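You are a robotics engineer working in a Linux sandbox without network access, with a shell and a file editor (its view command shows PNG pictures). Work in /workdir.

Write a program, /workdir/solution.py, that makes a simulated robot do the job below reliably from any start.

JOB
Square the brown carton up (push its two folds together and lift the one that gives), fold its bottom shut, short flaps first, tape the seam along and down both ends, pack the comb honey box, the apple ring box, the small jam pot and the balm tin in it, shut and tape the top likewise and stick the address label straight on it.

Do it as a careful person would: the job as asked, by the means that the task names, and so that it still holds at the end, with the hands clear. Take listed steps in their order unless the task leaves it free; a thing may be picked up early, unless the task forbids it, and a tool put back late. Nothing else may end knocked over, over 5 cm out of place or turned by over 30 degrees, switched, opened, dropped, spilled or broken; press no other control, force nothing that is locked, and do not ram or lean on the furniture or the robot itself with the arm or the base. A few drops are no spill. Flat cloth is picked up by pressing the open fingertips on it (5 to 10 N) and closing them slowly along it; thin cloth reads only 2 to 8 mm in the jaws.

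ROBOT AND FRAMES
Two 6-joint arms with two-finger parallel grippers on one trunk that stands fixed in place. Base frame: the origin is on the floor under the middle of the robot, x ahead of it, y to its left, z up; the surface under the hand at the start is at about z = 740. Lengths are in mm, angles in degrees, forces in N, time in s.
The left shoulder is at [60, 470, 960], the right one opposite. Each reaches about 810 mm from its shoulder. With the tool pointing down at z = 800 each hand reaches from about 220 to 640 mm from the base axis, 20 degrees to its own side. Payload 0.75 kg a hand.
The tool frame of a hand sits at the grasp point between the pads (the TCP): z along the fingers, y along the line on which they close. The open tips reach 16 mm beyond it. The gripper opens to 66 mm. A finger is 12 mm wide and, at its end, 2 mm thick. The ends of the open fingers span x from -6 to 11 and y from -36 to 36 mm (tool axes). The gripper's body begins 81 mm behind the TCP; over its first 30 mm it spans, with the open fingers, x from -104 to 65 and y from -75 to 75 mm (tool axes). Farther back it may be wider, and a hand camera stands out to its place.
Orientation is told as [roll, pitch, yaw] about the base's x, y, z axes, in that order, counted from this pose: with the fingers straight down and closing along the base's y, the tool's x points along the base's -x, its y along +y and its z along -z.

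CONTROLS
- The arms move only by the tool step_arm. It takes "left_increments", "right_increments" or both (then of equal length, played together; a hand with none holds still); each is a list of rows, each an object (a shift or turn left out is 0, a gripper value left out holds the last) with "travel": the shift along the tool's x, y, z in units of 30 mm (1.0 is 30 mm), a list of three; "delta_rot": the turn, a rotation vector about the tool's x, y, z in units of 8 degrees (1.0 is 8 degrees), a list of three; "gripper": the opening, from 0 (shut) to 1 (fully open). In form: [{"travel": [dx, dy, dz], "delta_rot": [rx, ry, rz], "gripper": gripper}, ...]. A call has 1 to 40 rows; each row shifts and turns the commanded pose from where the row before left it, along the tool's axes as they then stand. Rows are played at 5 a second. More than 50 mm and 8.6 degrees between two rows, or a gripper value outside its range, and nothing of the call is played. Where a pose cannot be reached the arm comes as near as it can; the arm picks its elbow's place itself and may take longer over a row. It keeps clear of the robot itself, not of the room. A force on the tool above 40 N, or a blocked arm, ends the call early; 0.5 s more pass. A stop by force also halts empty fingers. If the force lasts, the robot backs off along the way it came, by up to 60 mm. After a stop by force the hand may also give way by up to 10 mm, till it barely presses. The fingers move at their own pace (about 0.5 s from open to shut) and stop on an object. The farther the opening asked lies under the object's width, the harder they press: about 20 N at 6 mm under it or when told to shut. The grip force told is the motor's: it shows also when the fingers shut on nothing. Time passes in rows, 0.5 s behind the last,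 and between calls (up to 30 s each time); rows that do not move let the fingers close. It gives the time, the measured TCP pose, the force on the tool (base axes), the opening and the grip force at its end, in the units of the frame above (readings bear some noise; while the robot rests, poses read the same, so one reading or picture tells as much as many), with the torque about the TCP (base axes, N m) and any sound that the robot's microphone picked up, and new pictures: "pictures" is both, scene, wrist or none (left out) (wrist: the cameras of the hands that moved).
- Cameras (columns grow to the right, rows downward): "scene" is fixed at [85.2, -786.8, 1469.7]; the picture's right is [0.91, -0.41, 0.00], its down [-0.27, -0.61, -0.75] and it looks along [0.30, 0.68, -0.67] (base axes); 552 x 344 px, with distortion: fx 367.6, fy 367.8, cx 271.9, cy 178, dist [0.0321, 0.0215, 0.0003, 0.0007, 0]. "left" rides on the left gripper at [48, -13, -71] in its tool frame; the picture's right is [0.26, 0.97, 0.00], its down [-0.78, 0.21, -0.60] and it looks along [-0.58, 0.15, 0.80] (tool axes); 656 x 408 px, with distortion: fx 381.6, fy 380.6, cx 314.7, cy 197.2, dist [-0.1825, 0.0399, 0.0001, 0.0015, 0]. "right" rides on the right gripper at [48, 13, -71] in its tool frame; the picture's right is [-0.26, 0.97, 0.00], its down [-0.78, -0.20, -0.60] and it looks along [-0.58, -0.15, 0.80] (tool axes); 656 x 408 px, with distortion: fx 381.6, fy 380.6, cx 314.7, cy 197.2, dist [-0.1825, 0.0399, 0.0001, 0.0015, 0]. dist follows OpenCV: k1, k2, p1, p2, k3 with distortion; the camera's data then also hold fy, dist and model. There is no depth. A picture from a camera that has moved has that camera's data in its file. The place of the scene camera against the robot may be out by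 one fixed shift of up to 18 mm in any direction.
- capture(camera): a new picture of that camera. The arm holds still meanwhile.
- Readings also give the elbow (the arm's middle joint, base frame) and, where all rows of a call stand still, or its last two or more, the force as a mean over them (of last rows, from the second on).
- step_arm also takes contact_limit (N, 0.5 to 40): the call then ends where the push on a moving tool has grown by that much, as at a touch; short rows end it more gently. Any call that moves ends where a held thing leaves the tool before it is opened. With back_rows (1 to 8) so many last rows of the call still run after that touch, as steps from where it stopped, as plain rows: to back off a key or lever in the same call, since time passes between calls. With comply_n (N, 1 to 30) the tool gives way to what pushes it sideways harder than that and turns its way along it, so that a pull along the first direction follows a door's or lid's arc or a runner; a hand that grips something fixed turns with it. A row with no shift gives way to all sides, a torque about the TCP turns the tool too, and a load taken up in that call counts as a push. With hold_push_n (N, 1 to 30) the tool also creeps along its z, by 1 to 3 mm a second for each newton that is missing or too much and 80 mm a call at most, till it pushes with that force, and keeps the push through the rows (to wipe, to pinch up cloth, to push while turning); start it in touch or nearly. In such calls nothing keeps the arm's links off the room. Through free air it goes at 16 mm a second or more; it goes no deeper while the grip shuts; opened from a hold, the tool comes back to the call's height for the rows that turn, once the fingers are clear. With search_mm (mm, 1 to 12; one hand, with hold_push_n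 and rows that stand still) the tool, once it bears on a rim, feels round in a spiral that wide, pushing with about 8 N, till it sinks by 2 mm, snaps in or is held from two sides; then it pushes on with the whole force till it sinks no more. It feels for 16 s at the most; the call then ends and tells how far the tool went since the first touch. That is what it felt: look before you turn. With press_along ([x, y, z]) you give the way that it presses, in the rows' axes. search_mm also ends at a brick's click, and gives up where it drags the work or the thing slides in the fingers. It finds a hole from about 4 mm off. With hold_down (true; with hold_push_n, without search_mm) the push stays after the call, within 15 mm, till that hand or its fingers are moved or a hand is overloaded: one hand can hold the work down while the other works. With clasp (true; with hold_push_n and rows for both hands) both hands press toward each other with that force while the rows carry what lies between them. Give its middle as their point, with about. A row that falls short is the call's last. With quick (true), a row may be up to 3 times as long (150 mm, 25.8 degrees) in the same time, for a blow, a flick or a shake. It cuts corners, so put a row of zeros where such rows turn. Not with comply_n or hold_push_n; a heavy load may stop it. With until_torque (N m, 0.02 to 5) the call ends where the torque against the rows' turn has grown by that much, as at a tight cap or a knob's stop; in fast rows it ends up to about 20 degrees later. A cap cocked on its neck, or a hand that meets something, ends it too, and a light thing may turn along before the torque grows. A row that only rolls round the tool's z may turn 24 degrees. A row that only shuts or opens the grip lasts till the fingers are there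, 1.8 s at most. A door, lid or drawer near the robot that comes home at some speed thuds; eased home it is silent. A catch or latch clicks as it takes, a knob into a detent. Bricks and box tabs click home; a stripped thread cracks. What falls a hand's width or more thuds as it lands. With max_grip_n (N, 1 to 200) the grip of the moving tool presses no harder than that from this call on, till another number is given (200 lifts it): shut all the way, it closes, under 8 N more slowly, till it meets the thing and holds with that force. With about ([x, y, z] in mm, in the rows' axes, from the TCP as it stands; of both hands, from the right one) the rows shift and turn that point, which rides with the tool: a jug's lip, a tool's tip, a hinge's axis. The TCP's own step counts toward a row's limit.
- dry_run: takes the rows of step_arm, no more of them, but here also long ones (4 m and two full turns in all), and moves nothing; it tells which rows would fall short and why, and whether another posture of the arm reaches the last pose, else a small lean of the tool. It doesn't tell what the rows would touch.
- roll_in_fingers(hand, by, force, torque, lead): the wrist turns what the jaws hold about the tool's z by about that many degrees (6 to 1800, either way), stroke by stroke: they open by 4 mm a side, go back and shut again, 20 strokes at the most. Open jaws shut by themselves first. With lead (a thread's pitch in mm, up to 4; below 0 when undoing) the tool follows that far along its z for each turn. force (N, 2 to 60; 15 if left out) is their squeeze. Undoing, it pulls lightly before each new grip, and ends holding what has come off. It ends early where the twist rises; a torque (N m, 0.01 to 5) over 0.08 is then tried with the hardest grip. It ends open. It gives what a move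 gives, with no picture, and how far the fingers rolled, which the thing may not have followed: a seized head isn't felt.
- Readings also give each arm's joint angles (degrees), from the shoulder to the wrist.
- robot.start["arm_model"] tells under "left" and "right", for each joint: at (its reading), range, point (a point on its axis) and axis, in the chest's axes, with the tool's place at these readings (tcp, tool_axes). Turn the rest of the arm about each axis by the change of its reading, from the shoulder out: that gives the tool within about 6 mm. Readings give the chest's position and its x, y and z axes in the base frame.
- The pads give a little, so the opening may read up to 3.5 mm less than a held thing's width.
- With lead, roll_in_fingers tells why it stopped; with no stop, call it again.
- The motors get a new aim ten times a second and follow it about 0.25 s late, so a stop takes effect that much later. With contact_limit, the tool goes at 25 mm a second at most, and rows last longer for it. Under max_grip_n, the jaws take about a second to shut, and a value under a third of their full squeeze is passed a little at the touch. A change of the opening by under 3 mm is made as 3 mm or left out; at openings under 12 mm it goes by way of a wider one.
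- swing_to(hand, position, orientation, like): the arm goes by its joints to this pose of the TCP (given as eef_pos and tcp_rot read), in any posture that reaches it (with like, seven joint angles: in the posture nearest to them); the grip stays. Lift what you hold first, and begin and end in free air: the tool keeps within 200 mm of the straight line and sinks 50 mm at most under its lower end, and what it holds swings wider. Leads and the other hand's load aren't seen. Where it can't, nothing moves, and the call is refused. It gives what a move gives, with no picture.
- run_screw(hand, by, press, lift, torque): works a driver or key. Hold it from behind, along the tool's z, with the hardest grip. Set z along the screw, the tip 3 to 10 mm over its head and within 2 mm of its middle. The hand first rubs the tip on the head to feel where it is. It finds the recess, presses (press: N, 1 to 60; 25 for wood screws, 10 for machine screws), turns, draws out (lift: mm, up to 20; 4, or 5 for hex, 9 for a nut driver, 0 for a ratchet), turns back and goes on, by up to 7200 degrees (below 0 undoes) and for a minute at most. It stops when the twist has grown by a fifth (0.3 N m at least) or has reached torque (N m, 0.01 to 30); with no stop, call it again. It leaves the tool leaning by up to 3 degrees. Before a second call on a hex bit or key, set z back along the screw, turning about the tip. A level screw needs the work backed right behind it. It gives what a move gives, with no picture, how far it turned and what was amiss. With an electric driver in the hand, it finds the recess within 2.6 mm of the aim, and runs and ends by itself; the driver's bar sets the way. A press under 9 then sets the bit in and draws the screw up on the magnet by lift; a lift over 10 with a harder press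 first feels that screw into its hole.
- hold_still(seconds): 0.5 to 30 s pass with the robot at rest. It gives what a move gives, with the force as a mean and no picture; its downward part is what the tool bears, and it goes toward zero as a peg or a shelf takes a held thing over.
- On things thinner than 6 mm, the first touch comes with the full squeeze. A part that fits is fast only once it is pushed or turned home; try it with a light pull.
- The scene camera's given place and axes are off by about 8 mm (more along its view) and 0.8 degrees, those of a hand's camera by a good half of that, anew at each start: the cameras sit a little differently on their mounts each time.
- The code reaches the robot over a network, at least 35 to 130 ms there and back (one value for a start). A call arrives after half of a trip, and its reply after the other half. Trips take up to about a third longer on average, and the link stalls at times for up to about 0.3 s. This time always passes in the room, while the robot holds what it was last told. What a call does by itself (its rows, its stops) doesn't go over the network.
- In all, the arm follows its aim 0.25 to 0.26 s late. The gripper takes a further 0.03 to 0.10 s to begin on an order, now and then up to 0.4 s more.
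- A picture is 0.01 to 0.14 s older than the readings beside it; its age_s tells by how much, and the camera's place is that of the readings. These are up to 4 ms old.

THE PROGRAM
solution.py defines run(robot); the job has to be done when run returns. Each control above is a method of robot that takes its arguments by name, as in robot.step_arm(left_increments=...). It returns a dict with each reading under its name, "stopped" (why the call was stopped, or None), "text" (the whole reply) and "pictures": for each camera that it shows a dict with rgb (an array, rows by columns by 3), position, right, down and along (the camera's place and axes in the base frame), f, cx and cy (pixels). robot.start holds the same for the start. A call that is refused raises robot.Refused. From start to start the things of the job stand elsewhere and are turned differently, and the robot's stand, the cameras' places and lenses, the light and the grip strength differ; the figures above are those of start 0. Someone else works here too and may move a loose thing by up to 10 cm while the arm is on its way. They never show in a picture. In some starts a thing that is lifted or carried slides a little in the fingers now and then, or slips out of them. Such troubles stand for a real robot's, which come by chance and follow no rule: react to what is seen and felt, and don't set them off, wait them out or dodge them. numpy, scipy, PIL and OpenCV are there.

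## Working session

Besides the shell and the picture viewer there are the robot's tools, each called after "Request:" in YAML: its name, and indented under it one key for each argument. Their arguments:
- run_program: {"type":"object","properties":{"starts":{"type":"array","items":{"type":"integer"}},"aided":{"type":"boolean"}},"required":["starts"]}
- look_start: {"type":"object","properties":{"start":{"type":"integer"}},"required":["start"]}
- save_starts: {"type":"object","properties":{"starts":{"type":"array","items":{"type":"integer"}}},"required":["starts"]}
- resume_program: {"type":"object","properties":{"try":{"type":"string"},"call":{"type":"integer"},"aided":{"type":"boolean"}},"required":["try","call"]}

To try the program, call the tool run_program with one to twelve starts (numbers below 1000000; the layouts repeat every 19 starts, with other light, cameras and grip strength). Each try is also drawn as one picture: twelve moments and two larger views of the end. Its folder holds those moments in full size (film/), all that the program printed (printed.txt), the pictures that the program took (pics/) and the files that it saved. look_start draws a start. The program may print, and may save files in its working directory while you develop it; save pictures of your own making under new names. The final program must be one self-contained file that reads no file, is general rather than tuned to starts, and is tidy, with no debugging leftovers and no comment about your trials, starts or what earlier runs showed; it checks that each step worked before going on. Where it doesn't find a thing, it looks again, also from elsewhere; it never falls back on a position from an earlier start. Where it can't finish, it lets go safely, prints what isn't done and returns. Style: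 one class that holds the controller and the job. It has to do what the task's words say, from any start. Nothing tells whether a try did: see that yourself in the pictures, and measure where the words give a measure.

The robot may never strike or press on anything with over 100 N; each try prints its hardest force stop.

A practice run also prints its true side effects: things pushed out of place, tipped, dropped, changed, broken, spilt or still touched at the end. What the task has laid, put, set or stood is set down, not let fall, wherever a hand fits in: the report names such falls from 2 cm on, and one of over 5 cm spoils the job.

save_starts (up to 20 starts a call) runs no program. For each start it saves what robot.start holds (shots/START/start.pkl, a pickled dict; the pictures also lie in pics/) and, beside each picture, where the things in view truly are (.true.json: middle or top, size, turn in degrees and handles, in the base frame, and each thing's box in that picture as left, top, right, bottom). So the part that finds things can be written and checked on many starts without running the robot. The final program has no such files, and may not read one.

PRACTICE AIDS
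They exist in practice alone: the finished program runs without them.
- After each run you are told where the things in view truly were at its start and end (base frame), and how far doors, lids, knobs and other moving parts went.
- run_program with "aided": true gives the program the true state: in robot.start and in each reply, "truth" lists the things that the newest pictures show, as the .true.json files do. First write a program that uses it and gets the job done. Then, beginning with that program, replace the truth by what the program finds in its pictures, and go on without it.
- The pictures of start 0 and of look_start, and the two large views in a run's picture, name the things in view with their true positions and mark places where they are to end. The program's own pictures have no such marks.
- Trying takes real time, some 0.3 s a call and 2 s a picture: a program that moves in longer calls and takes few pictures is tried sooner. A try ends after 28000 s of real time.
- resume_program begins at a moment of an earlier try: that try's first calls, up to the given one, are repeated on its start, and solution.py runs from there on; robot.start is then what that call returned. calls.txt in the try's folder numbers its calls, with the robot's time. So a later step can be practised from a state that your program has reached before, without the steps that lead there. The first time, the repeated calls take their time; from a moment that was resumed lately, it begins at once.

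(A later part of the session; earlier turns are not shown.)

Request:
run_program:
  starts: [38,39,40,41,42,45,48,50,52,53,54,55]
  aided: true

```text
start 38: the program ran to its end; ended at 421 s after 139 calls; force stops 0; side effects: none; picture: runs/064_start38/film.png
truly, at the start (base frame, mm): brown carton middle [358.0, -195.0, 742.0], turned -90.0 degrees; comb honey box middle [294.0, -3.0, 755.0], turned -97.0 degrees; brown carton inside top [313.0, -195.0, 828.0], turned -90.0 degrees; apple ring box middle [444.0, 189.0, 758.0], turned 153.0 degrees; small jam pot middle [253.0, 130.0, 759.0], turned -90.0 degrees; balm tin middle [337.0, 169.0, 753.0], turned -168.0 degrees; address label middle [503.0, 50.0, 815.0], turned -90.0 degrees; brown carton left wall middle [358.0, -160.0, 749.0], turned to 2.0 degrees (shut 90.0, open 0.0); brown carton left top flap middle [448.0, -160.0, 749.0], turned to 0.0 degrees (shut 90.0, open 0.0); brown carton front top flap middle [452.0, -195.0, 742.0], turned to 0.0 degrees (shut 90.0, open 0.0); brown carton left bottom flap middle [268.0, -160.0, 749.0], turned to 0.0 degrees (shut 90.0, open 0.0); brown carton front bottom flap middle [264.0, -195.0, 742.0], turned to 0.0 degrees (shut 90.0, open 0.0); brown carton back wall middle [358.0, -365.0, 752.0], turned to 178.0 degrees (shut 90.0, open 0.0); label feeder middle [529.0, 50.0, 777.0], turned -90.0 degrees; brown carton back top flap middle [452.0, -365.0, 752.0], turned to 0.0 degrees (shut 90.0, open 0.0); brown carton back bottom flap middle [264.0, -365.0, 752.0], turned to 0.0 degrees (shut 90.0, open 0.0)
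truly, at the end (base frame, mm): brown carton middle [276.0, -228.0, 876.0], turned -70.0 degrees; comb honey box middle [294.0, -3.0, 755.0], turned -97.0 degrees; brown carton inside top [357.0, -197.0, 921.0], turned -70.0 degrees; apple ring box middle [444.0, 189.0, 758.0], turned 153.0 degrees; small jam pot middle [253.0, 130.0, 759.0], turned -90.0 degrees; balm tin middle [337.0, 169.0, 753.0], turned -168.0 degrees; address label middle [503.0, 50.0, 815.0], turned -90.0 degrees; brown carton right bottom flap middle [385.0, -272.0, 923.0], turned to 89.9 degrees (shut 90.0, open 0.0); brown carton front bottom flap middle [317.0, -213.0, 927.0], turned to 90.2 degrees (shut 90.0, open 0.0); brown carton right wall middle [400.0, -312.0, 876.0], turned to 89.3 degrees (shut 90.0, open 0.0); brown carton back bottom flap middle [399.0, -184.0, 927.0], turned to 90.2 degrees (shut 90.0, open 0.0); brown carton left bottom flap middle [330.0, -125.0, 923.0], turned to 89.9 degrees (shut 90.0, open 0.0); brown carton back wall middle [440.0, -169.0, 876.0], turned to 90.7 degrees (shut 90.0, open 0.0); brown carton right top flap middle [400.0, -313.0, 787.0], turned to 0.0 degrees (shut 90.0, open 0.0); brown carton left wall middle [316.0, -84.0, 876.0], turned to 89.3 degrees (shut 90.0, open 0.0); brown carton front top flap middle [277.0, -227.0, 783.0], turned to 1.4 degrees (shut 90.0, open 0.0)
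truly, parts that move: brown carton left wall turns from 90 (shut) to 0 (open) degrees: 2 at the start, 2 to 132.1 on the way, 89.3 at the end; brown carton left top flap turns from 90 (shut) to 0 (open) degrees: 0 at the start, 0 to 0 on the way, -0 at the end; brown carton front top flap turns from 90 (shut) to 0 (open) degrees: 0 at the start, -3.2 to 3 on the way, 1.4 at the end; brown carton left bottom flap turns from 90 (shut) to 0 (open) degrees: 0 at the start, 0 to 99.8 on the way, 89.9 at the end; brown carton front bottom flap turns from 90 (shut) to 0 (open) degrees: 0 at the start, 0 to 90.3 on the way, 90.2 at the end; brown carton back wall turns from 90 (shut) to 0 (open) degrees: 178 at the start, 47.9 to 178 on the way, 90.7 at the end; brown carton back top flap turns from 90 (shut) to 0 (open) degrees: 0 at the start, 0 to 2 on the way, 0.4 at the end; brown carton back bottom flap turns from 90 (shut) to 0 (open) degrees: 0 at the start, -2.3 to 90.3 on the way, 90.2 at the end

start 39: the program ran to its end; ended at 447 s after 154 calls; force stops 0; side effects: none; picture: runs/064_start39/film.png
truly, at the start (base frame, mm): brown carton middle [384.0, -203.0, 742.0], turned -56.0 degrees; comb honey box middle [293.0, 64.0, 755.0], turned -79.0 degrees; brown carton inside top [347.0, -228.0, 828.0], turned -56.0 degrees; apple ring box middle [407.0, 52.0, 758.0], turned -104.0 degrees; small jam pot middle [423.0, 242.0, 759.0], turned 70.0 degrees; balm tin middle [315.0, 192.0, 753.0], turned 165.0 degrees; address label middle [541.0, 137.0, 815.0], turned -61.0 degrees; brown carton left bottom flap middle [289.0, -225.0, 749.0], turned to 0.0 degrees (shut 90.0, open 0.0); brown carton left wall middle [364.0, -174.0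, 749.0], turned to 2.0 degrees (shut 90.0, open 0.0); brown carton front bottom flap middle [306.0, -256.0, 742.0], turned to 0.0 degrees (shut 90.0, open 0.0); brown carton left top flap middle [438.0, -124.0, 749.0], turned to 0.0 degrees (shut 90.0, open 0.0); brown carton front top flap middle [461.0, -151.0, 742.0], turned to 0.0 degrees (shut 90.0, open 0.0); brown carton back bottom flap middle [401.0, -397.0, 752.0], turned to 0.0 degrees (shut 90.0, open 0.0); brown carton back wall middle [479.0, -344.0, 752.0], turned to 178.0 degrees (shut 90.0, open 0.0); label feeder middle [564.0, 150.0, 777.0], turned -61.0 degrees; brown carton back top flap middle [557.0, -291.0, 752.0], turned to 0.0 degrees (shut 90.0, open 0.0)
truly, at the end (base frame, mm): brown carton middle [282.0, -225.0, 876.0], turned -68.0 degrees; comb honey box middle [293.0, 64.0, 755.0], turned -79.0 degrees; brown carton inside top [363.0, -193.0, 921.0], turned -68.0 degrees; apple ring box middle [407.0, 52.0, 758.0], turned -104.0 degrees; small jam pot middle [423.0, 242.0, 759.0], turned 70.0 degrees; balm tin middle [315.0, 192.0, 753.0], turned 165.0 degrees; address label middle [541.0, 137.0, 815.0], turned -61.0 degrees; brown carton right bottom flap middle [393.0, -267.0, 923.0], turned to 89.9 degrees (shut 90.0, open 0.0); brown carton front bottom flap middle [323.0, -209.0, 927.0], turned to 90.2 degrees (shut 90.0, open 0.0); brown carton right wall middle [409.0, -308.0, 876.0], turned to 88.9 degrees (shut 90.0, open 0.0); brown carton back bottom flap middle [405.0, -180.0, 927.0], turned to 90.2 degrees (shut 90.0, open 0.0); brown carton left bottom flap middle [334.0, -122.0, 923.0], turned to 89.9 degrees (shut 90.0, open 0.0); brown carton back wall middle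 [445.0, -164.0, 876.0], turned to 91.1 degrees (shut 90.0, open 0.0); brown carton right top flap middle [408.0, -308.0, 787.0], turned to 0.1 degrees (shut 90.0, open 0.0); brown carton left wall middle [319.0, -81.0, 876.0], turned to 88.9 degrees (shut 90.0, open 0.0); brown carton front top flap middle [283.0, -225.0, 783.0], turned to 1.0 degrees (shut 90.0, open 0.0)
truly, parts that move: brown carton left bottom flap turns from 90 (shut) to 0 (open) degrees: 0 at the start, 0 to 96 on the way, 89.9 at the end; brown carton left wall turns from 90 (shut) to 0 (open) degrees: 2 at the start, 2 to 135 on the way, 88.9 at the end; brown carton front bottom flap turns from 90 (shut) to 0 (open) degrees: 0 at the start, -1.5 to 90.3 on the way, 90.2 at the end; brown carton left top flap turns from 90 (shut) to 0 (open) degrees: 0 at the start, 0 to 0 on the way, -0 at the end; brown carton front top flap turns from 90 (shut) to 0 (open) degrees: 0 at the start, -4.2 to 3.6 on the way, 1 at the end; brown carton back bottom flap turns from 90 (shut) to 0 (open) degrees: 0 at the start, -2.3 to 90.3 on the way, 90.2 at the end; brown carton back wall turns from 90 (shut) to 0 (open) degrees: 178 at the start, 45 to 178 on the way, 91.1 at the end; brown carton back top flap turns from 90 (shut) to 0 (open) degrees: 0 at the start, 0 to 2.7 on the way, 2 at the end

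start 40: the program ran to its end; ended at 604 s after 220 calls; force stops 0; side effects: none; picture: runs/064_start40/film.png
truly, at the start (base frame, mm): brown carton middle [347.0, -190.0, 742.0], turned -105.0 degrees; comb honey box middle [372.0, 44.0, 755.0], turned -25.0 degrees; brown carton inside top [304.0, -179.0, 828.0], turned -105.0 degrees; apple ring box middle [443.0, 258.0, 758.0], turned 139.0 degrees; small jam pot middle [284.0, 171.0, 759.0], turned -126.0 degrees; balm tin middle [526.0, -35.0, 753.0], turned -96.0 degrees; address label middle [503.0, 100.0, 815.0], turned -90.0 degrees; brown carton left bottom flap middle [269.0, -134.0, 749.0], turned to 0.0 degrees (shut 90.0, open 0.0); brown carton left wall middle [356.0, -157.0, 749.0], turned to 2.0 degrees (shut 90.0, open 0.0); brown carton front bottom flap middle [256.0, -167.0, 742.0], turned to 0.0 degrees (shut 90.0, open 0.0); label feeder middle [529.0, 100.0, 777.0], turned -90.0 degrees; brown carton left top flap middle [443.0, -179.0, 749.0], turned to 0.0 degrees (shut 90.0, open 0.0); brown carton front top flap middle [438.0, -214.0, 742.0], turned to 0.0 degrees (shut 90.0, open 0.0); brown carton back wall middle [304.0, -355.0, 752.0], turned to 178.0 degrees (shut 90.0, open 0.0); brown carton back bottom flap middle [214.0, -331.0, 752.0], turned to 0.0 degrees (shut 90.0, open 0.0); brown carton back top flap middle [395.0, -379.0, 752.0], turned to 0.0 degrees (shut 90.0, open 0.0)
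truly, at the end (base frame, mm): brown carton middle [280.0, -229.0, 876.0], turned -69.0 degrees; comb honey box middle [372.0, 44.0, 755.0], turned -25.0 degrees; brown carton inside top [361.0, -198.0, 921.0], turned -69.0 degrees; apple ring box middle [443.0, 258.0, 758.0], turned 139.0 degrees; small jam pot middle [284.0, 171.0, 759.0], turned -126.0 degrees; balm tin middle [526.0, -35.0, 753.0], turned -96.0 degrees; address label middle [503.0, 100.0, 815.0], turned -90.0 degrees; brown carton right bottom flap middle [391.0, -274.0, 923.0], turned to 89.9 degrees (shut 90.0, open 0.0); brown carton front bottom flap middle [320.0, -214.0, 927.0], turned to 90.2 degrees (shut 90.0, open 0.0); brown carton right wall middle [405.0, -315.0, 876.0], turned to 87.7 degrees (shut 90.0, open 0.0); brown carton back bottom flap middle [404.0, -189.0, 927.0], turned to 90.2 degrees (shut 90.0, open 0.0); brown carton left bottom flap middle [332.0, -128.0, 923.0], turned to 89.9 degrees (shut 90.0, open 0.0); brown carton back wall middle [444.0, -174.0, 876.0], turned to 92.3 degrees (shut 90.0, open 0.0); brown carton right top flap middle [405.0, -315.0, 787.0], turned to 0.2 degrees (shut 90.0, open 0.0); brown carton left wall middle [319.0, -87.0, 876.0], turned to 87.7 degrees (shut 90.0, open 0.0); brown carton front top flap middle [280.0, -229.0, 783.0], turned to 1.1 degrees (shut 90.0, open 0.0)
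truly, parts that move: brown carton left bottom flap turns from 90 (shut) to 0 (open) degrees: 0 at the start, -1 to 105.5 on the way, 89.9 at the end; brown carton left wall turns from 90 (shut) to 0 (open) degrees: 2 at the start, 2 to 135 on the way, 87.7 at the end; brown carton front bottom flap turns from 90 (shut) to 0 (open) degrees: 0 at the start, -0.8 to 90.3 on the way, 90.2 at the end; brown carton left top flap turns from 90 (shut) to 0 (open) degrees: 0 at the start, 0 to 0 on the way, 0 at the end; brown carton front top flap turns from 90 (shut) to 0 (open) degrees: 0 at the start, -3.7 to 3.8 on the way, 1.1 at the end; brown carton back wall turns from 90 (shut) to 0 (open) degrees: 178 at the start, 45 to 178 on the way, 92.3 at the end; brown carton back bottom flap turns from 90 (shut) to 0 (open) degrees: 0 at the start, -3.7 to 90.3 on the way, 90.2 at the end; brown carton back top flap turns from 90 (shut) to 0 (open) degrees: 0 at the start, -0.5 to 1.9 on the way, 1.8 at the end

start 41: the program ran to its end; ended at 444 s after 174 calls; force stops 0; side effects: none; picture: runs/064_start41/film.png
truly, at the start (base frame, mm): brown carton middle [294.0, -265.0, 742.0], turned -94.0 degrees; comb honey box middle [256.0, -34.0, 755.0], turned -109.0 degrees; brown carton inside top [250.0, -262.0, 828.0], turned -94.0 degrees; apple ring box middle [384.0, 16.0, 758.0], turned -4.0 degrees; small jam pot middle [450.0, 108.0, 759.0], turned -10.0 degrees; balm tin middle [256.0, 122.0, 753.0], turned -121.0 degrees; address label middle [530.0, 12.0, 815.0], turned -90.0 degrees; brown carton left wall middle [297.0, -230.0, 749.0], turned to 2.0 degrees (shut 90.0, open 0.0); brown carton left bottom flap middle [207.0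, -223.0, 749.0], turned to 0.0 degrees (shut 90.0, open 0.0); label feeder middle [556.0, 12.0, 777.0], turned -90.0 degrees; brown carton left top flap middle [386.0, -236.0, 749.0], turned to 0.0 degrees (shut 90.0, open 0.0); brown carton front top flap middle [388.0, -272.0, 742.0], turned to 0.0 degrees (shut 90.0, open 0.0); brown carton back wall middle [282.0, -434.0, 752.0], turned to 178.0 degrees (shut 90.0, open 0.0); brown carton back top flap middle [376.0, -441.0, 752.0], turned to 0.0 degrees (shut 90.0, open 0.0); brown carton front bottom flap middle [200.0, -258.0, 742.0], turned to 0.0 degrees (shut 90.0, open 0.0); brown carton back bottom flap middle [188.0, -428.0, 752.0], turned to 0.0 degrees (shut 90.0, open 0.0)
truly, at the end (base frame, mm): brown carton middle [324.0, -299.0, 742.0], turned -85.0 degrees; comb honey box middle [256.0, -34.0, 755.0], turned -109.0 degrees; brown carton inside top [280.0, -303.0, 828.0], turned -85.0 degrees; apple ring box middle [384.0, 16.0, 758.0], turned -4.0 degrees; small jam pot middle [450.0, 108.0, 759.0], turned -10.0 degrees; balm tin middle [256.0, 122.0, 753.0], turned -121.0 degrees; address label middle [530.0, 12.0, 815.0], turned -90.0 degrees; brown carton back wall middle [334.0, -405.0, 878.0], turned to 128.8 degrees (shut 90.0, open 0.0); brown carton back bottom flap middle [240.0, -413.0, 877.0], turned to 1.1 degrees (shut 90.0, open 0.0); brown carton back top flap middle [427.0, -396.0, 878.0], turned to 0.0 degrees (shut 90.0, open 0.0); brown carton left wall middle [318.0, -231.0, 811.0], turned to 51.2 degrees (shut 90.0, open 0.0); brown carton left bottom flap middle [228.0, -240.0, 811.0], turned to 1.2 degrees (shut 90.0, open 0.0); brown carton left top flap middle [407.0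, -223.0, 811.0], turned to -0.2 degrees (shut 90.0, open 0.0); brown carton right bottom flap middle [250.0, -482.0, 808.0], turned to -1.2 degrees (shut 90.0, open 0.0); brown carton right top flap middle [429.0, -465.0, 809.0], turned to 0.3 degrees (shut 90.0, open 0.0); brown carton front bottom flap middle [231.0, -308.0, 742.0], turned to 0.8 degrees (shut 90.0, open 0.0)
truly, parts that move: brown carton left wall turns from 90 (shut) to 0 (open) degrees: 2 at the start, 2 to 120.1 on the way, 51.2 at the end; brown carton left bottom flap turns from 90 (shut) to 0 (open) degrees: 0 at the start, -1.5 to 1.2 on the way, 1.2 at the end; brown carton left top flap turns from 90 (shut) to 0 (open) degrees: 0 at the start, -0.2 to 0 on the way, -0.2 at the end; brown carton front top flap turns from 90 (shut) to 0 (open) degrees: 0 at the start, 0 to 1.2 on the way, 1.2 at the end; brown carton back wall turns from 90 (shut) to 0 (open) degrees: 178 at the start, 59.9 to 178 on the way, 128.8 at the end; brown carton back top flap turns from 90 (shut) to 0 (open) degrees: 0 at the start, 0 to 0.1 on the way, 0 at the end; brown carton front bottom flap turns from 90 (shut) to 0 (open) degrees: 0 at the start, 0 to 2 on the way, 0.8 at the end; brown carton back bottom flap turns from 90 (shut) to 0 (open) degrees: 0 at the start, 0 to 4.5 on the way, 1.1 at the end

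start 42: the program ran to its end; ended at 776 s after 274 calls; force stops 0; side effects: none; picture: runs/064_start42/film.png
truly, at the start (base frame, mm): brown carton middle [353.0, -30.0, 742.0], turned -80.0 degrees; comb honey box middle [284.0, 190.0, 755.0], turned -106.0 degrees; brown carton inside top [309.0, -38.0, 828.0], turned -80.0 degrees; apple ring box middle [388.0, 170.0, 758.0], turned -43.0 degrees; small jam pot middle [535.0, 312.0, 759.0], turned 150.0 degrees; balm tin middle [410.0, 352.0, 753.0], turned -178.0 degrees; address label middle [568.0, 189.0, 815.0], turned -88.0 degrees; brown carton left wall middle [347.0, 4.0, 749.0], turned to 2.0 degrees (shut 90.0, open 0.0); brown carton left bottom flap middle [259.0, -12.0, 749.0], turned to 0.0 degrees (shut 90.0, open 0.0); brown carton left top flap middle [436.0, 20.0, 749.0], turned to 0.0 degrees (shut 90.0, open 0.0); brown carton front bottom flap middle [261.0, -47.0, 742.0], turned to 0.0 degrees (shut 90.0, open 0.0); brown carton front top flap middle [446.0, -14.0, 742.0], turned to 0.0 degrees (shut 90.0, open 0.0); brown carton back wall middle [383.0, -198.0, 752.0], turned to 178.0 degrees (shut 90.0, open 0.0); brown carton back bottom flap middle [291.0, -214.0, 752.0], turned to 0.0 degrees (shut 90.0, open 0.0); brown carton back top flap middle [476.0, -181.0, 752.0], turned to 0.0 degrees (shut 90.0, open 0.0); brown carton right wall middle [390.0, -232.0, 745.0], turned to 2.0 degrees (shut 90.0, open 0.0)
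truly, at the end (base frame, mm): brown carton middle [292.0, -234.0, 876.0], turned -69.0 degrees; comb honey box middle [284.0, 190.0, 755.0], turned -106.0 degrees; brown carton inside top [373.0, -203.0, 921.0], turned -69.0 degrees; apple ring box middle [388.0, 170.0, 758.0], turned -43.0 degrees; small jam pot middle [535.0, 312.0, 759.0], turned 150.0 degrees; balm tin middle [410.0, 352.0, 753.0], turned -178.0 degrees; address label middle [568.0, 189.0, 815.0], turned -88.0 degrees; brown carton right bottom flap middle [401.0, -277.0, 923.0], turned to 89.9 degrees (shut 90.0, open 0.0); brown carton front bottom flap middle [332.0, -219.0, 927.0], turned to 90.2 degrees (shut 90.0, open 0.0); brown carton right wall middle [417.0, -317.0, 876.0], turned to 89.9 degrees (shut 90.0, open 0.0); brown carton back bottom flap middle [414.0, -188.0, 927.0], turned to 90.2 degrees (shut 90.0, open 0.0); brown carton left bottom flap middle [345.0, -130.0, 923.0], turned to 89.9 degrees (shut 90.0, open 0.0); brown carton back wall middle [454.0, -172.0, 876.0], turned to 90.1 degrees (shut 90.0, open 0.0); brown carton right top flap middle [416.0, -317.0, 787.0], turned to 0.1 degrees (shut 90.0, open 0.0); brown carton left wall middle [330.0, -89.0, 876.0], turned to 89.9 degrees (shut 90.0, open 0.0); brown carton front top flap middle [293.0, -234.0, 783.0], turned to 1.1 degrees (shut 90.0, open 0.0)
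truly, parts that move: brown carton left wall turns from 90 (shut) to 0 (open) degrees: 2 at the start, 2 to 135 on the way, 89.9 at the end; brown carton left bottom flap turns from 90 (shut) to 0 (open) degrees: 0 at the start, 0 to 95.4 on the way, 89.9 at the end; brown carton left top flap turns from 90 (shut) to 0 (open) degrees: 0 at the start, -0.1 to 0 on the way, -0.1 at the end; brown carton front bottom flap turns from 90 (shut) to 0 (open) degrees: 0 at the start, -1.5 to 90.3 on the way, 90.2 at the end; brown carton front top flap turns from 90 (shut) to 0 (open) degrees: 0 at the start, -1.6 to 3.4 on the way, 1.1 at the end; brown carton back wall turns from 90 (shut) to 0 (open) degrees: 178 at the start, 45 to 178 on the way, 90.1 at the end; brown carton back bottom flap turns from 90 (shut) to 0 (open) degrees: 0 at the start, -2.8 to 90.3 on the way, 90.2 at the end; brown carton back top flap turns from 90 (shut) to 0 (open) degrees: 0 at the start, -0.3 to 2.7 on the way, 0.5 at the end

start 45: the program ran to its end; ended at 910 s after 315 calls; force stops 0; side effects: none; picture: runs/064_start45/film.png
truly, at the start (base frame, mm): brown carton middle [470.0, -139.0, 742.0], turned -98.0 degrees; comb honey box middle [339.0, 100.0, 755.0], turned -120.0 degrees; brown carton inside top [425.0, -133.0, 828.0], turned -98.0 degrees; apple ring box middle [471.0, 123.0, 758.0], turned 76.0 degrees; small jam pot middle [416.0, 277.0, 759.0], turned 4.0 degrees; balm tin middle [597.0, 286.0, 753.0], turned -86.0 degrees; address label middle [659.0, 148.0, 815.0], turned -121.0 degrees; brown carton left bottom flap middle [385.0, -92.0, 749.0], turned to 0.0 degrees (shut 90.0, open 0.0); brown carton front bottom flap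 middle [377.0, -127.0, 742.0], turned to 0.0 degrees (shut 90.0, open 0.0); brown carton left wall middle [474.0, -104.0, 749.0], turned to 2.0 degrees (shut 90.0, open 0.0); brown carton back bottom flap middle [354.0, -295.0, 752.0], turned to 0.0 degrees (shut 90.0, open 0.0); brown carton back wall middle [447.0, -308.0, 752.0], turned to 178.0 degrees (shut 90.0, open 0.0); brown carton left top flap middle [563.0, -116.0, 749.0], turned to 0.0 degrees (shut 90.0, open 0.0); brown carton front top flap middle [563.0, -152.0, 742.0], turned to 0.0 degrees (shut 90.0, open 0.0); brown carton back top flap middle [540.0, -320.0, 752.0], turned to 0.0 degrees (shut 90.0, open 0.0)
truly, at the end (base frame, mm): brown carton middle [286.0, -228.0, 876.0], turned -70.0 degrees; comb honey box middle [339.0, 100.0, 755.0], turned -120.0 degrees; brown carton inside top [367.0, -199.0, 921.0], turned -70.0 degrees; apple ring box middle [471.0, 123.0, 758.0], turned 76.0 degrees; small jam pot middle [416.0, 277.0, 759.0], turned 4.0 degrees; balm tin middle [597.0, 286.0, 753.0], turned -86.0 degrees; address label middle [659.0, 148.0, 815.0], turned -121.0 degrees; brown carton right bottom flap middle [394.0, -273.0, 923.0], turned to 89.9 degrees (shut 90.0, open 0.0); brown carton front bottom flap middle [326.0, -214.0, 927.0], turned to 90.2 degrees (shut 90.0, open 0.0); brown carton right wall middle [409.0, -313.0, 876.0], turned to 89.9 degrees (shut 90.0, open 0.0); brown carton back bottom flap middle [408.0, -184.0, 927.0], turned to 90.2 degrees (shut 90.0, open 0.0); brown carton left bottom flap middle [341.0, -125.0, 923.0], turned to 89.9 degrees (shut 90.0, open 0.0); brown carton back wall middle [449.0, -170.0, 876.0], turned to 90.1 degrees (shut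 90.0, open 0.0); brown carton right top flap middle [408.0, -314.0, 787.0], turned to 0.0 degrees (shut 90.0, open 0.0); brown carton left wall middle [326.0, -84.0, 876.0], turned to 89.9 degrees (shut 90.0, open 0.0); brown carton front top flap middle [286.0, -228.0, 783.0], turned to 0.3 degrees (shut 90.0, open 0.0)
truly, parts that move: brown carton left bottom flap turns from 90 (shut) to 0 (open) degrees: 0 at the start, 0 to 90 on the way, 89.9 at the end; brown carton front bottom flap turns from 90 (shut) to 0 (open) degrees: 0 at the start, 0 to 90.3 on the way, 90.2 at the end; brown carton left wall turns from 90 (shut) to 0 (open) degrees: 2 at the start, 2 to 134.8 on the way, 89.9 at the end; brown carton back bottom flap turns from 90 (shut) to 0 (open) degrees: 0 at the start, -2.2 to 90.3 on the way, 90.2 at the end; brown carton back wall turns from 90 (shut) to 0 (open) degrees: 178 at the start, 45.2 to 178 on the way, 90.1 at the end; brown carton left top flap turns from 90 (shut) to 0 (open) degrees: 0 at the start, 0 to 0 on the way, -0 at the end; brown carton front top flap turns from 90 (shut) to 0 (open) degrees: 0 at the start, -3.2 to 3.4 on the way, 0.3 at the end; brown carton back top flap turns from 90 (shut) to 0 (open) degrees: 0 at the start, 0 to 3 on the way, 1.5 at the end

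start 48: the program ran to its end; ended at 473 s after 163 calls; force stops 0; side effects: none; picture: runs/064_start48/film.png
truly, at the start (base frame, mm): brown carton middle [446.0, -108.0, 742.0], turned -95.0 degrees; comb honey box middle [247.0, 149.0, 755.0], turned -67.0 degrees; brown carton inside top [401.0, -104.0, 828.0], turned -95.0 degrees; apple ring box middle [388.0, 98.0, 758.0], turned -163.0 degrees; small jam pot middle [265.0, 49.0, 759.0], turned 26.0 degrees; balm tin middle [372.0, 335.0, 753.0], turned 168.0 degrees; address label middle [523.0, 155.0, 815.0], turned -78.0 degrees; label feeder middle [548.0, 161.0, 777.0], turned -78.0 degrees; brown carton front bottom flap middle [352.0, -99.0, 742.0], turned to 0.0 degrees (shut 90.0, open 0.0); brown carton back bottom flap middle [336.0, -268.0, 752.0], turned to 0.0 degrees (shut 90.0, open 0.0); brown carton left bottom flap middle [359.0, -64.0, 749.0], turned to 0.0 degrees (shut 90.0, open 0.0); brown carton back wall middle [429.0, -277.0, 752.0], turned to 178.0 degrees (shut 90.0, open 0.0); brown carton left wall middle [449.0, -73.0, 749.0], turned to 2.0 degrees (shut 90.0, open 0.0); brown carton left top flap middle [538.0, -82.0, 749.0], turned to 0.0 degrees (shut 90.0, open 0.0); brown carton front top flap middle [539.0, -117.0, 742.0], turned to 0.0 degrees (shut 90.0, open 0.0); brown carton back top flap middle [523.0, -286.0, 752.0], turned to 0.0 degrees (shut 90.0, open 0.0)
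truly, at the end (base frame, mm): brown carton middle [293.0, -214.0, 876.0], turned -67.0 degrees; comb honey box middle [247.0, 149.0, 755.0], turned -67.0 degrees; brown carton inside top [373.0, -180.0, 921.0], turned -67.0 degrees; apple ring box middle [388.0, 98.0, 758.0], turned -163.0 degrees; small jam pot middle [265.0, 49.0, 759.0], turned 26.0 degrees; balm tin middle [372.0, 335.0, 753.0], turned 168.0 degrees; address label middle [523.0, 155.0, 815.0], turned -78.0 degrees; brown carton right bottom flap middle [405.0, -254.0, 923.0], turned to 89.9 degrees (shut 90.0, open 0.0); brown carton front bottom flap middle [333.0, -197.0, 927.0], turned to 90.2 degrees (shut 90.0, open 0.0); brown carton right wall middle [421.0, -294.0, 876.0], turned to 88.9 degrees (shut 90.0, open 0.0); brown carton back bottom flap middle [414.0, -166.0, 927.0], turned to 90.2 degrees (shut 90.0, open 0.0); brown carton left bottom flap middle [342.0, -109.0, 923.0], turned to 89.9 degrees (shut 90.0, open 0.0); brown carton back wall middle [454.0, -149.0, 876.0], turned to 91.1 degrees (shut 90.0, open 0.0); brown carton right top flap middle [421.0, -294.0, 787.0], turned to 0.0 degrees (shut 90.0, open 0.0); brown carton left wall middle [326.0, -69.0, 876.0], turned to 88.9 degrees (shut 90.0, open 0.0); brown carton front top flap middle [294.0, -213.0, 783.0], turned to 1.5 degrees (shut 90.0, open 0.0)
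truly, parts that move: brown carton front bottom flap turns from 90 (shut) to 0 (open) degrees: 0 at the start, -1.1 to 90.3 on the way, 90.2 at the end; brown carton back bottom flap turns from 90 (shut) to 0 (open) degrees: 0 at the start, -2.2 to 90.3 on the way, 90.2 at the end; brown carton left bottom flap turns from 90 (shut) to 0 (open) degrees: 0 at the start, 0 to 95.2 on the way, 89.9 at the end; brown carton back wall turns from 90 (shut) to 0 (open) degrees: 178 at the start, 46 to 178 on the way, 91.1 at the end; brown carton left wall turns from 90 (shut) to 0 (open) degrees: 2 at the start, 2 to 134 on the way, 88.9 at the end; brown carton left top flap turns from 90 (shut) to 0 (open) degrees: 0 at the start, 0 to 0 on the way, -0 at the end; brown carton front top flap turns from 90 (shut) to 0 (open) degrees: 0 at the start, -3.9 to 3.3 on the way, 1.5 at the end; brown carton back top flap turns from 90 (shut) to 0 (open) degrees: 0 at the start, -0.4 to 2.2 on the way, -0.4 at the end

start 50: the program ran to its end; ended at 457 s after 180 calls; force stops 1, the hardest at 42 N; side effects: none; picture: runs/064_start50/film.png
truly, at the start (base frame, mm): brown carton middle [303.0, -156.0, 742.0], turned -94.0 degrees; comb honey box middle [311.0, 61.0, 755.0], turned -167.0 degrees; brown carton inside top [259.0, -153.0, 828.0], turned -94.0 degrees; apple ring box middle [408.0, 187.0, 758.0], turned 83.0 degrees; small jam pot middle [246.0, 231.0, 759.0], turned -7.0 degrees; balm tin middle [557.0, 188.0, 753.0], turned 94.0 degrees; address label middle [563.0, 55.0, 815.0], turned -92.0 degrees; brown carton left wall middle [306.0, -121.0, 749.0], turned to 2.0 degrees (shut 90.0, open 0.0); brown carton left top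 flap middle [396.0, -128.0, 749.0], turned to 0.0 degrees (shut 90.0, open 0.0); brown carton front top flap middle [397.0, -163.0, 742.0], turned to 0.0 degrees (shut 90.0, open 0.0); brown carton left bottom flap middle [216.0, -115.0, 749.0], turned to 0.0 degrees (shut 90.0, open 0.0); brown carton front bottom flap middle [210.0, -150.0, 742.0], turned to 0.0 degrees (shut 90.0, open 0.0); brown carton back wall middle [291.0, -326.0, 752.0], turned to 178.0 degrees (shut 90.0, open 0.0); brown carton back top flap middle [385.0, -333.0, 752.0], turned to 0.0 degrees (shut 90.0, open 0.0); brown carton back bottom flap middle [198.0, -319.0, 752.0], turned to 0.0 degrees (shut 90.0, open 0.0); label feeder middle [589.0, 54.0, 777.0], turned -92.0 degrees
truly, at the end (base frame, mm): brown carton middle [299.0, -177.0, 742.0], turned -93.0 degrees; comb honey box middle [311.0, 61.0, 755.0], turned -167.0 degrees; brown carton inside top [254.0, -174.0, 828.0], turned -93.0 degrees; apple ring box middle [408.0, 187.0, 758.0], turned 83.0 degrees; small jam pot middle [246.0, 231.0, 759.0], turned -7.0 degrees; balm tin middle [557.0, 188.0, 753.0], turned 94.0 degrees; address label middle [563.0, 55.0, 815.0], turned -92.0 degrees; brown carton back wall middle [289.0, -346.0, 752.0], turned to 178.0 degrees (shut 90.0, open 0.0); brown carton back bottom flap middle [195.0, -341.0, 751.0], turned to 0.3 degrees (shut 90.0, open 0.0); brown carton left bottom flap middle [211.0, -136.0, 749.0], turned to 0.1 degrees (shut 90.0, open 0.0); brown carton left wall middle [301.0, -141.0, 749.0], turned to 2.0 degrees (shut 90.0, open 0.0); brown carton back top flap middle [382.0, -352.0, 752.0], turned to -0.0 degrees (shut 90.0, open 0.0); brown carton front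 bottom flap middle [205.0, -171.0, 742.0], turned to 0.2 degrees (shut 90.0, open 0.0); brown carton left top flap middle [390.0, -147.0, 749.0], turned to 0.1 degrees (shut 90.0, open 0.0); red tape gun middle [375.0, -608.0, 769.0], turned 15.0 degrees; brown carton front top flap middle [392.0, -182.0, 742.0], turned to 0.2 degrees (shut 90.0, open 0.0)
truly, parts that move: brown carton left wall turns from 90 (shut) to 0 (open) degrees: 2 at the start, 2 to 2.1 on the way, 2 at the end; brown carton left top flap turns from 90 (shut) to 0 (open) degrees: 0 at the start, 0 to 0.2 on the way, 0.1 at the end; brown carton front top flap turns from 90 (shut) to 0 (open) degrees: 0 at the start, 0 to 0.2 on the way, 0.2 at the end; brown carton left bottom flap turns from 90 (shut) to 0 (open) degrees: 0 at the start, -0.5 to 0.3 on the way, 0.1 at the end; brown carton front bottom flap turns from 90 (shut) to 0 (open) degrees: 0 at the start, 0 to 0.8 on the way, 0.2 at the end; brown carton back wall turns from 90 (shut) to 0 (open) degrees: 178 at the start, 178 to 178 on the way, 178 at the end; brown carton back top flap turns from 90 (shut) to 0 (open) degrees: 0 at the start, 0 to 0.3 on the way, -0 at the end; brown carton back bottom flap turns from 90 (shut) to 0 (open) degrees: 0 at the start, 0 to 0.4 on the way, 0.3 at the end

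start 52: the program ran to its end; ended at 680 s after 226 calls; force stops 0; side effects: parcel back bottom is still touched; parcel front bottom is still touched; parcel gun is still touched; picture: runs/064_start52/film.png
truly, at the start (base frame, mm): comb honey box middle [276.0, 1.0, 755.0], turned -122.0 degrees; brown carton inside top [281.0, -242.0, 828.0], turned -62.0 degrees; apple ring box middle [246.0, 182.0, 758.0], turned 151.0 degrees; small jam pot middle [367.0, 118.0, 759.0], turned -156.0 degrees; balm tin middle [451.0, 234.0, 753.0], turned 2.0 degrees; address label middle [490.0, 75.0, 815.0], turned -86.0 degrees; brown carton back top flap middle [482.0, -328.0, 752.0], turned to 0.0 degrees (shut 90.0, open 0.0); brown carton back wall middle [399.0, -372.0, 752.0], turned to 178.0 degrees (shut 90.0, open 0.0); brown carton right wall middle [416.0, -403.0, 745.0], turned to 2.0 degrees (shut 90.0, open 0.0); label feeder middle [516.0, 76.0, 777.0], turned -86.0 degrees; brown carton back bottom flap middle [316.0, -415.0, 752.0], turned to 0.0 degrees (shut 90.0, open 0.0); brown carton front top flap middle [404.0, -178.0, 742.0], turned to 0.0 degrees (shut 90.0, open 0.0); leaflet middle [727.0, -230.0, 873.0], turned -94.0 degrees; red tape gun middle [354.0, -590.0, 769.0], turned 14.0 degrees; brown carton left top flap middle [384.0, -149.0, 749.0], turned to 0.0 degrees (shut 90.0, open 0.0); brown carton left wall middle [304.0, -190.0, 749.0], turned to 2.0 degrees (shut 90.0, open 0.0)
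truly, at the end (base frame, mm): brown carton middle [343.0, -260.0, 876.0], turned -53.0 degrees; comb honey box middle [276.0, 1.0, 755.0], turned -122.0 degrees; brown carton inside top [413.0, -209.0, 921.0], turned -53.0 degrees; apple ring box middle [246.0, 182.0, 758.0], turned 151.0 degrees; small jam pot middle [367.0, 118.0, 759.0], turned -156.0 degrees; balm tin middle [451.0, 234.0, 753.0], turned 2.0 degrees; address label middle [490.0, 75.0, 815.0], turned -86.0 degrees; brown carton left bottom flap middle [366.0, -146.0, 923.0], turned to 89.9 degrees (shut 90.0, open 0.0); brown carton left wall middle [341.0, -112.0, 876.0], turned to 89.3 degrees (shut 90.0, open 0.0); red tape gun middle [459.0, -267.0, 1180.0], turned -45.0 degrees; brown carton back bottom flap middle [449.0, -184.0, 927.0], turned to 90.2 degrees (shut 90.0, open 0.0); brown carton front bottom flap middle [378.0, -235.0, 927.0], turned to 90.2 degrees (shut 90.0, open 0.0); brown carton left top flap middle [341.0, -111.0, 787.0], turned to -0.1 degrees (shut 90.0, open 0.0); brown carton right bottom flap middle [461.0, -272.0, 923.0], turned to 89.9 degrees (shut 90.0, open 0.0); brown carton back top flap middle [483.0, -159.0, 783.0], turned to 0.5 degrees (shut 90.0, open 0.0); brown carton front top flap middle [344.0, -260.0, 783.0], turned to 1.3 degrees (shut 90.0, open 0.0)
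truly, parts that move: brown carton back top flap turns from 90 (shut) to 0 (open) degrees: 0 at the start, -0.4 to 2.3 on the way, 0.5 at the end; brown carton back wall turns from 90 (shut) to 0 (open) degrees: 178 at the start, 45 to 178 on the way, 90.7 at the end; brown carton right wall turns from 90 (shut) to 0 (open) degrees: 2 at the start, 2 to 135 on the way, 89.3 at the end; brown carton back bottom flap turns from 90 (shut) to 0 (open) degrees: 0 at the start, -2.3 to 90.3 on the way, 90.2 at the end; brown carton front top flap turns from 90 (shut) to 0 (open) degrees: 0 at the start, -2.9 to 3.1 on the way, 1.3 at the end; brown carton left top flap turns from 90 (shut) to 0 (open) degrees: 0 at the start, -0.1 to 0 on the way, -0.1 at the end; brown carton left wall turns from 90 (shut) to 0 (open) degrees: 2 at the start, 2 to 135 on the way, 89.3 at the end; brown carton front bottom flap turns from 90 (shut) to 0 (open) degrees: 0 at the start, -0.2 to 90.3 on the way, 90.2 at the end

start 53: the program ran to its end; ended at 470 s after 159 calls; force stops 0; side effects: none; picture: runs/064_start53/film.png
truly, at the start (base frame, mm): brown carton middle [408.0, -195.0, 742.0], turned -90.0 degrees; comb honey box middle [303.0, 20.0, 755.0], turned -87.0 degrees; brown carton inside top [363.0, -195.0, 828.0], turned -90.0 degrees; apple ring box middle [431.0, -2.0, 758.0], turned 57.0 degrees; small jam pot middle [301.0, 192.0, 759.0], turned -91.0 degrees; balm tin middle [433.0, 98.0, 753.0], turned 64.0 degrees; address label middle [553.0, 50.0, 815.0], turned -90.0 degrees; brown carton back wall middle [408.0, -365.0, 752.0], turned to 178.0 degrees (shut 90.0, open 0.0); brown carton back bottom flap middle [314.0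, -365.0, 752.0], turned to 0.0 degrees (shut 90.0, open 0.0); brown carton front bottom flap middle [314.0, -195.0, 742.0], turned to 0.0 degrees (shut 90.0, open 0.0); brown carton left wall middle [408.0, -160.0, 749.0], turned to 2.0 degrees (shut 90.0, open 0.0); brown carton left bottom flap middle [318.0, -160.0, 749.0], turned to 0.0 degrees (shut 90.0, open 0.0); brown carton back top flap middle [502.0, -365.0, 752.0], turned to 0.0 degrees (shut 90.0, open 0.0); brown carton front top flap middle [502.0, -195.0, 742.0], turned to 0.0 degrees (shut 90.0, open 0.0); brown carton left top flap middle [498.0, -160.0, 749.0], turned to 0.0 degrees (shut 90.0, open 0.0); label feeder middle [579.0, 50.0, 777.0], turned -90.0 degrees
truly, at the end (base frame, mm): brown carton middle [284.0, -228.0, 876.0], turned -65.0 degrees; comb honey box middle [303.0, 20.0, 755.0], turned -87.0 degrees; brown carton inside top [362.0, -191.0, 921.0], turned -65.0 degrees; apple ring box middle [430.0, 19.0, 758.0], turned 61.0 degrees; small jam pot middle [301.0, 192.0, 759.0], turned -91.0 degrees; balm tin middle [433.0, 98.0, 753.0], turned 64.0 degrees; address label middle [553.0, 50.0, 815.0], turned -90.0 degrees; brown carton right bottom flap middle [396.0, -263.0, 923.0], turned to 89.9 degrees (shut 90.0, open 0.0); brown carton front bottom flap middle [323.0, -209.0, 927.0], turned to 90.2 degrees (shut 90.0, open 0.0); brown carton right wall middle [415.0, -302.0, 876.0], turned to 89.4 degrees (shut 90.0, open 0.0); brown carton back bottom flap middle [402.0, -174.0, 927.0], turned to 90.2 degrees (shut 90.0, open 0.0); brown carton left bottom flap middle [329.0, -120.0, 923.0], turned to 89.9 degrees (shut 90.0, open 0.0); brown carton back wall middle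 [441.0, -155.0, 876.0], turned to 90.6 degrees (shut 90.0, open 0.0); brown carton right top flap middle [414.0, -302.0, 787.0], turned to 0.0 degrees (shut 90.0, open 0.0); brown carton left wall middle [311.0, -81.0, 876.0], turned to 89.4 degrees (shut 90.0, open 0.0); brown carton front top flap middle [284.0, -227.0, 783.0], turned to 1.0 degrees (shut 90.0, open 0.0)
truly, parts that move: brown carton back wall turns from 90 (shut) to 0 (open) degrees: 178 at the start, 45 to 178 on the way, 90.6 at the end; brown carton back bottom flap turns from 90 (shut) to 0 (open) degrees: 0 at the start, -4.3 to 90.3 on the way, 90.2 at the end; brown carton front bottom flap turns from 90 (shut) to 0 (open) degrees: 0 at the start, -1.5 to 90.3 on the way, 90.2 at the end; brown carton left wall turns from 90 (shut) to 0 (open) degrees: 2 at the start, 2 to 135 on the way, 89.4 at the end; brown carton left bottom flap turns from 90 (shut) to 0 (open) degrees: 0 at the start, -3.1 to 95.9 on the way, 89.9 at the end; brown carton back top flap turns from 90 (shut) to 0 (open) degrees: 0 at the start, -0.8 to 2.3 on the way, -0.8 at the end; brown carton front top flap turns from 90 (shut) to 0 (open) degrees: 0 at the start, -2.6 to 2.4 on the way, 1 at the end; brown carton left top flap turns from 90 (shut) to 0 (open) degrees: 0 at the start, 0 to 0 on the way, -0 at the end

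start 54: the program ran to its end; ended at 571 s after 202 calls; force stops 0; side effects: none; picture: runs/064_start54/film.png
truly, at the start (base frame, mm): comb honey box middle [233.0, 55.0, 755.0], turned -85.0 degrees; brown carton inside top [272.0, -190.0, 828.0], turned -65.0 degrees; apple ring box middle [361.0, 55.0, 758.0], turned -58.0 degrees; small jam pot middle [253.0, 255.0, 759.0], turned -74.0 degrees; address label middle [525.0, 159.0, 815.0], turned -89.0 degrees; brown carton back wall middle [385.0, -324.0, 752.0], turned to 178.0 degrees (shut 90.0, open 0.0); label feeder middle [551.0, 160.0, 777.0], turned -89.0 degrees; brown carton left wall middle [298.0, -139.0, 749.0], turned to 2.0 degrees (shut 90.0, open 0.0); brown carton back bottom flap middle [300.0, -364.0, 752.0], turned to 0.0 degrees (shut 90.0, open 0.0); brown carton back top flap middle [470.0, -284.0, 752.0], turned to 0.0 degrees (shut 90.0, open 0.0); brown carton front bottom flap middle [228.0, -211.0, 742.0], turned to 0.0 degrees (shut 90.0, open 0.0); brown carton left bottom flap middle [216.0, -177.0, 749.0], turned to 0.0 degrees (shut 90.0, open 0.0); brown carton front top flap middle [398.0, -131.0, 742.0], turned to 0.0 degrees (shut 90.0, open 0.0); brown carton left top flap middle [379.0, -101.0, 749.0], turned to 0.0 degrees (shut 90.0, open 0.0); leaflet middle [658.0, -254.0, 873.0], turned -92.0 degrees
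truly, at the end (base frame, mm): brown carton middle [300.0, -243.0, 876.0], turned -65.0 degrees; comb honey box middle [233.0, 55.0, 755.0], turned -85.0 degrees; brown carton inside top [378.0, -206.0, 921.0], turned -65.0 degrees; apple ring box middle [361.0, 55.0, 758.0], turned -58.0 degrees; address label middle [525.0, 159.0, 815.0], turned -89.0 degrees; brown carton right bottom flap middle [412.0, -277.0, 923.0], turned to 89.9 degrees (shut 90.0, open 0.0); brown carton front bottom flap middle [339.0, -224.0, 927.0], turned to 90.2 degrees (shut 90.0, open 0.0); brown carton right wall middle [431.0, -316.0, 876.0], turned to 89.9 degrees (shut 90.0, open 0.0); brown carton back bottom flap middle [418.0, -187.0, 927.0], turned to 90.2 degrees (shut 90.0, open 0.0); brown carton left bottom flap middle [345.0, -135.0, 923.0], turned to 89.9 degrees (shut 90.0, open 0.0); brown carton back wall middle [457.0, -168.0, 876.0], turned to 90.1 degrees (shut 90.0, open 0.0); brown carton left wall middle [326.0, -95.0, 876.0], turned to 89.9 degrees (shut 90.0, open 0.0); brown carton front top flap middle [301.0, -243.0, 783.0], turned to 0.7 degrees (shut 90.0, open 0.0); label feeder middle [551.0, 160.0, 777.0], turned -89.0 degrees; brown carton back top flap middle [456.0, -169.0, 783.0], turned to 0.8 degrees (shut 90.0, open 0.0); leaflet middle [668.0, -254.0, 873.0], turned -90.0 degrees
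truly, parts that move: brown carton back wall turns from 90 (shut) to 0 (open) degrees: 178 at the start, 45 to 178 on the way, 90.1 at the end; brown carton left wall turns from 90 (shut) to 0 (open) degrees: 2 at the start, 2 to 135 on the way, 89.9 at the end; brown carton back bottom flap turns from 90 (shut) to 0 (open) degrees: 0 at the start, -4.7 to 90.3 on the way, 90.2 at the end; brown carton back top flap turns from 90 (shut) to 0 (open) degrees: 0 at the start, -1.5 to 2.7 on the way, 0.8 at the end; brown carton front bottom flap turns from 90 (shut) to 0 (open) degrees: 0 at the start, -1.3 to 90.3 on the way, 90.2 at the end; brown carton left bottom flap turns from 90 (shut) to 0 (open) degrees: 0 at the start, 0 to 93.5 on the way, 89.9 at the end; brown carton front top flap turns from 90 (shut) to 0 (open) degrees: 0 at the start, -1.1 to 3.4 on the way, 0.7 at the end; brown carton left top flap turns from 90 (shut) to 0 (open) degrees: 0 at the start, 0 to 0 on the way, 0 at the end

start 55: the program ran to its end; ended at 387 s after 131 calls; force stops 2, the hardest at 40 N; side effects: none; picture: runs/064_start55/film.png
truly, at the start (base frame, mm): brown carton middle [317.0, -241.0, 742.0], turned -61.0 degrees; comb honey box middle [268.0, 29.0, 755.0], turned -77.0 degrees; brown carton inside top [277.0, -262.0, 828.0], turned -61.0 degrees; apple ring box middle [372.0, 75.0, 758.0], turned 63.0 degrees; small jam pot middle [285.0, 141.0, 759.0], turned -8.0 degrees; balm tin middle [500.0, 156.0, 753.0], turned -61.0 degrees; address label middle [514.0, 24.0, 815.0], turned -109.0 degrees; brown carton back wall middle [398.0, -390.0, 752.0], turned to 178.0 degrees (shut 90.0, open 0.0); brown carton back bottom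 flap middle [315.0, -435.0, 752.0], turned to 0.0 degrees (shut 90.0, open 0.0); brown carton right wall middle [415.0, -421.0, 745.0], turned to 2.0 degrees (shut 90.0, open 0.0); brown carton back top flap middle [480.0, -345.0, 752.0], turned to 0.0 degrees (shut 90.0, open 0.0); brown carton right bottom flap middle [336.0, -464.0, 745.0], turned to -0.0 degrees (shut 90.0, open 0.0); brown carton right top flap middle [494.0, -378.0, 745.0], turned to -0.0 degrees (shut 90.0, open 0.0); brown carton left wall middle [300.0, -210.0, 749.0], turned to 2.0 degrees (shut 90.0, open 0.0); brown carton front bottom flap middle [234.0, -286.0, 742.0], turned to 0.0 degrees (shut 90.0, open 0.0); brown carton front top flap middle [399.0, -196.0, 742.0], turned to 0.0 degrees (shut 90.0, open 0.0)
truly, at the end (base frame, mm): comb honey box middle [268.0, 29.0, 755.0], turned -77.0 degrees; brown carton inside top [278.0, -247.0, 829.0], turned -57.0 degrees; apple ring box middle [372.0, 75.0, 758.0], turned 63.0 degrees; small jam pot middle [285.0, 141.0, 759.0], turned -8.0 degrees; red tape gun middle [427.0, -660.0, 769.0], turned 5.0 degrees; brown carton right bottom flap middle [353.0, -443.0, 745.0], turned to 0.1 degrees (shut 90.0, open 0.0); brown carton back bottom flap middle [330.0, -416.0, 752.0], turned to -0.4 degrees (shut 90.0, open 0.0); brown carton back wall middle [408.0, -364.0, 752.0], turned to 177.9 degrees (shut 90.0, open 0.0); brown carton left wall middle [295.0, -193.0, 749.0], turned to 2.1 degrees (shut 90.0, open 0.0); brown carton left top flap middle [371.0, -143.0, 749.0], turned to 0.4 degrees (shut 90.0, open 0.0); brown carton front top flap middle [393.0, -170.0, 742.0], turned to -0.1 degrees (shut 90.0, open 0.0); brown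 carton left bottom flap middle [220.0, -242.0, 749.0], turned to -0.0 degrees (shut 90.0, open 0.0); brown carton front bottom flap middle [237.0, -274.0, 742.0], turned to 0.3 degrees (shut 90.0, open 0.0); brown carton back top flap middle [487.0, -312.0, 752.0], turned to 0.0 degrees (shut 90.0, open 0.0); label feeder middle [539.0, 15.0, 777.0], turned -109.0 degrees
truly, parts that move: brown carton back wall turns from 90 (shut) to 0 (open) degrees: 178 at the start, 162 to 178 on the way, 177.9 at the end; brown carton back bottom flap turns from 90 (shut) to 0 (open) degrees: 0 at the start, -0.4 to 0.2 on the way, -0.4 at the end; brown carton right wall turns from 90 (shut) to 0 (open) degrees: 2 at the start, 2 to 18 on the way, 2.1 at the end; brown carton back top flap turns from 90 (shut) to 0 (open) degrees: 0 at the start, -0.7 to 0 on the way, 0 at the end; brown carton right bottom flap turns from 90 (shut) to 0 (open) degrees: -0 at the start, -0 to 0.2 on the way, 0.1 at the end; brown carton right top flap turns from 90 (shut) to 0 (open) degrees: -0 at the start, -0 to 0.5 on the way, 0 at the end; brown carton left wall turns from 90 (shut) to 0 (open) degrees: 2 at the start, 2 to 18 on the way, 2.1 at the end; brown carton front bottom flap turns from 90 (shut) to 0 (open) degrees: 0 at the start, -0.5 to 1 on the way, 0.3 at the end
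```

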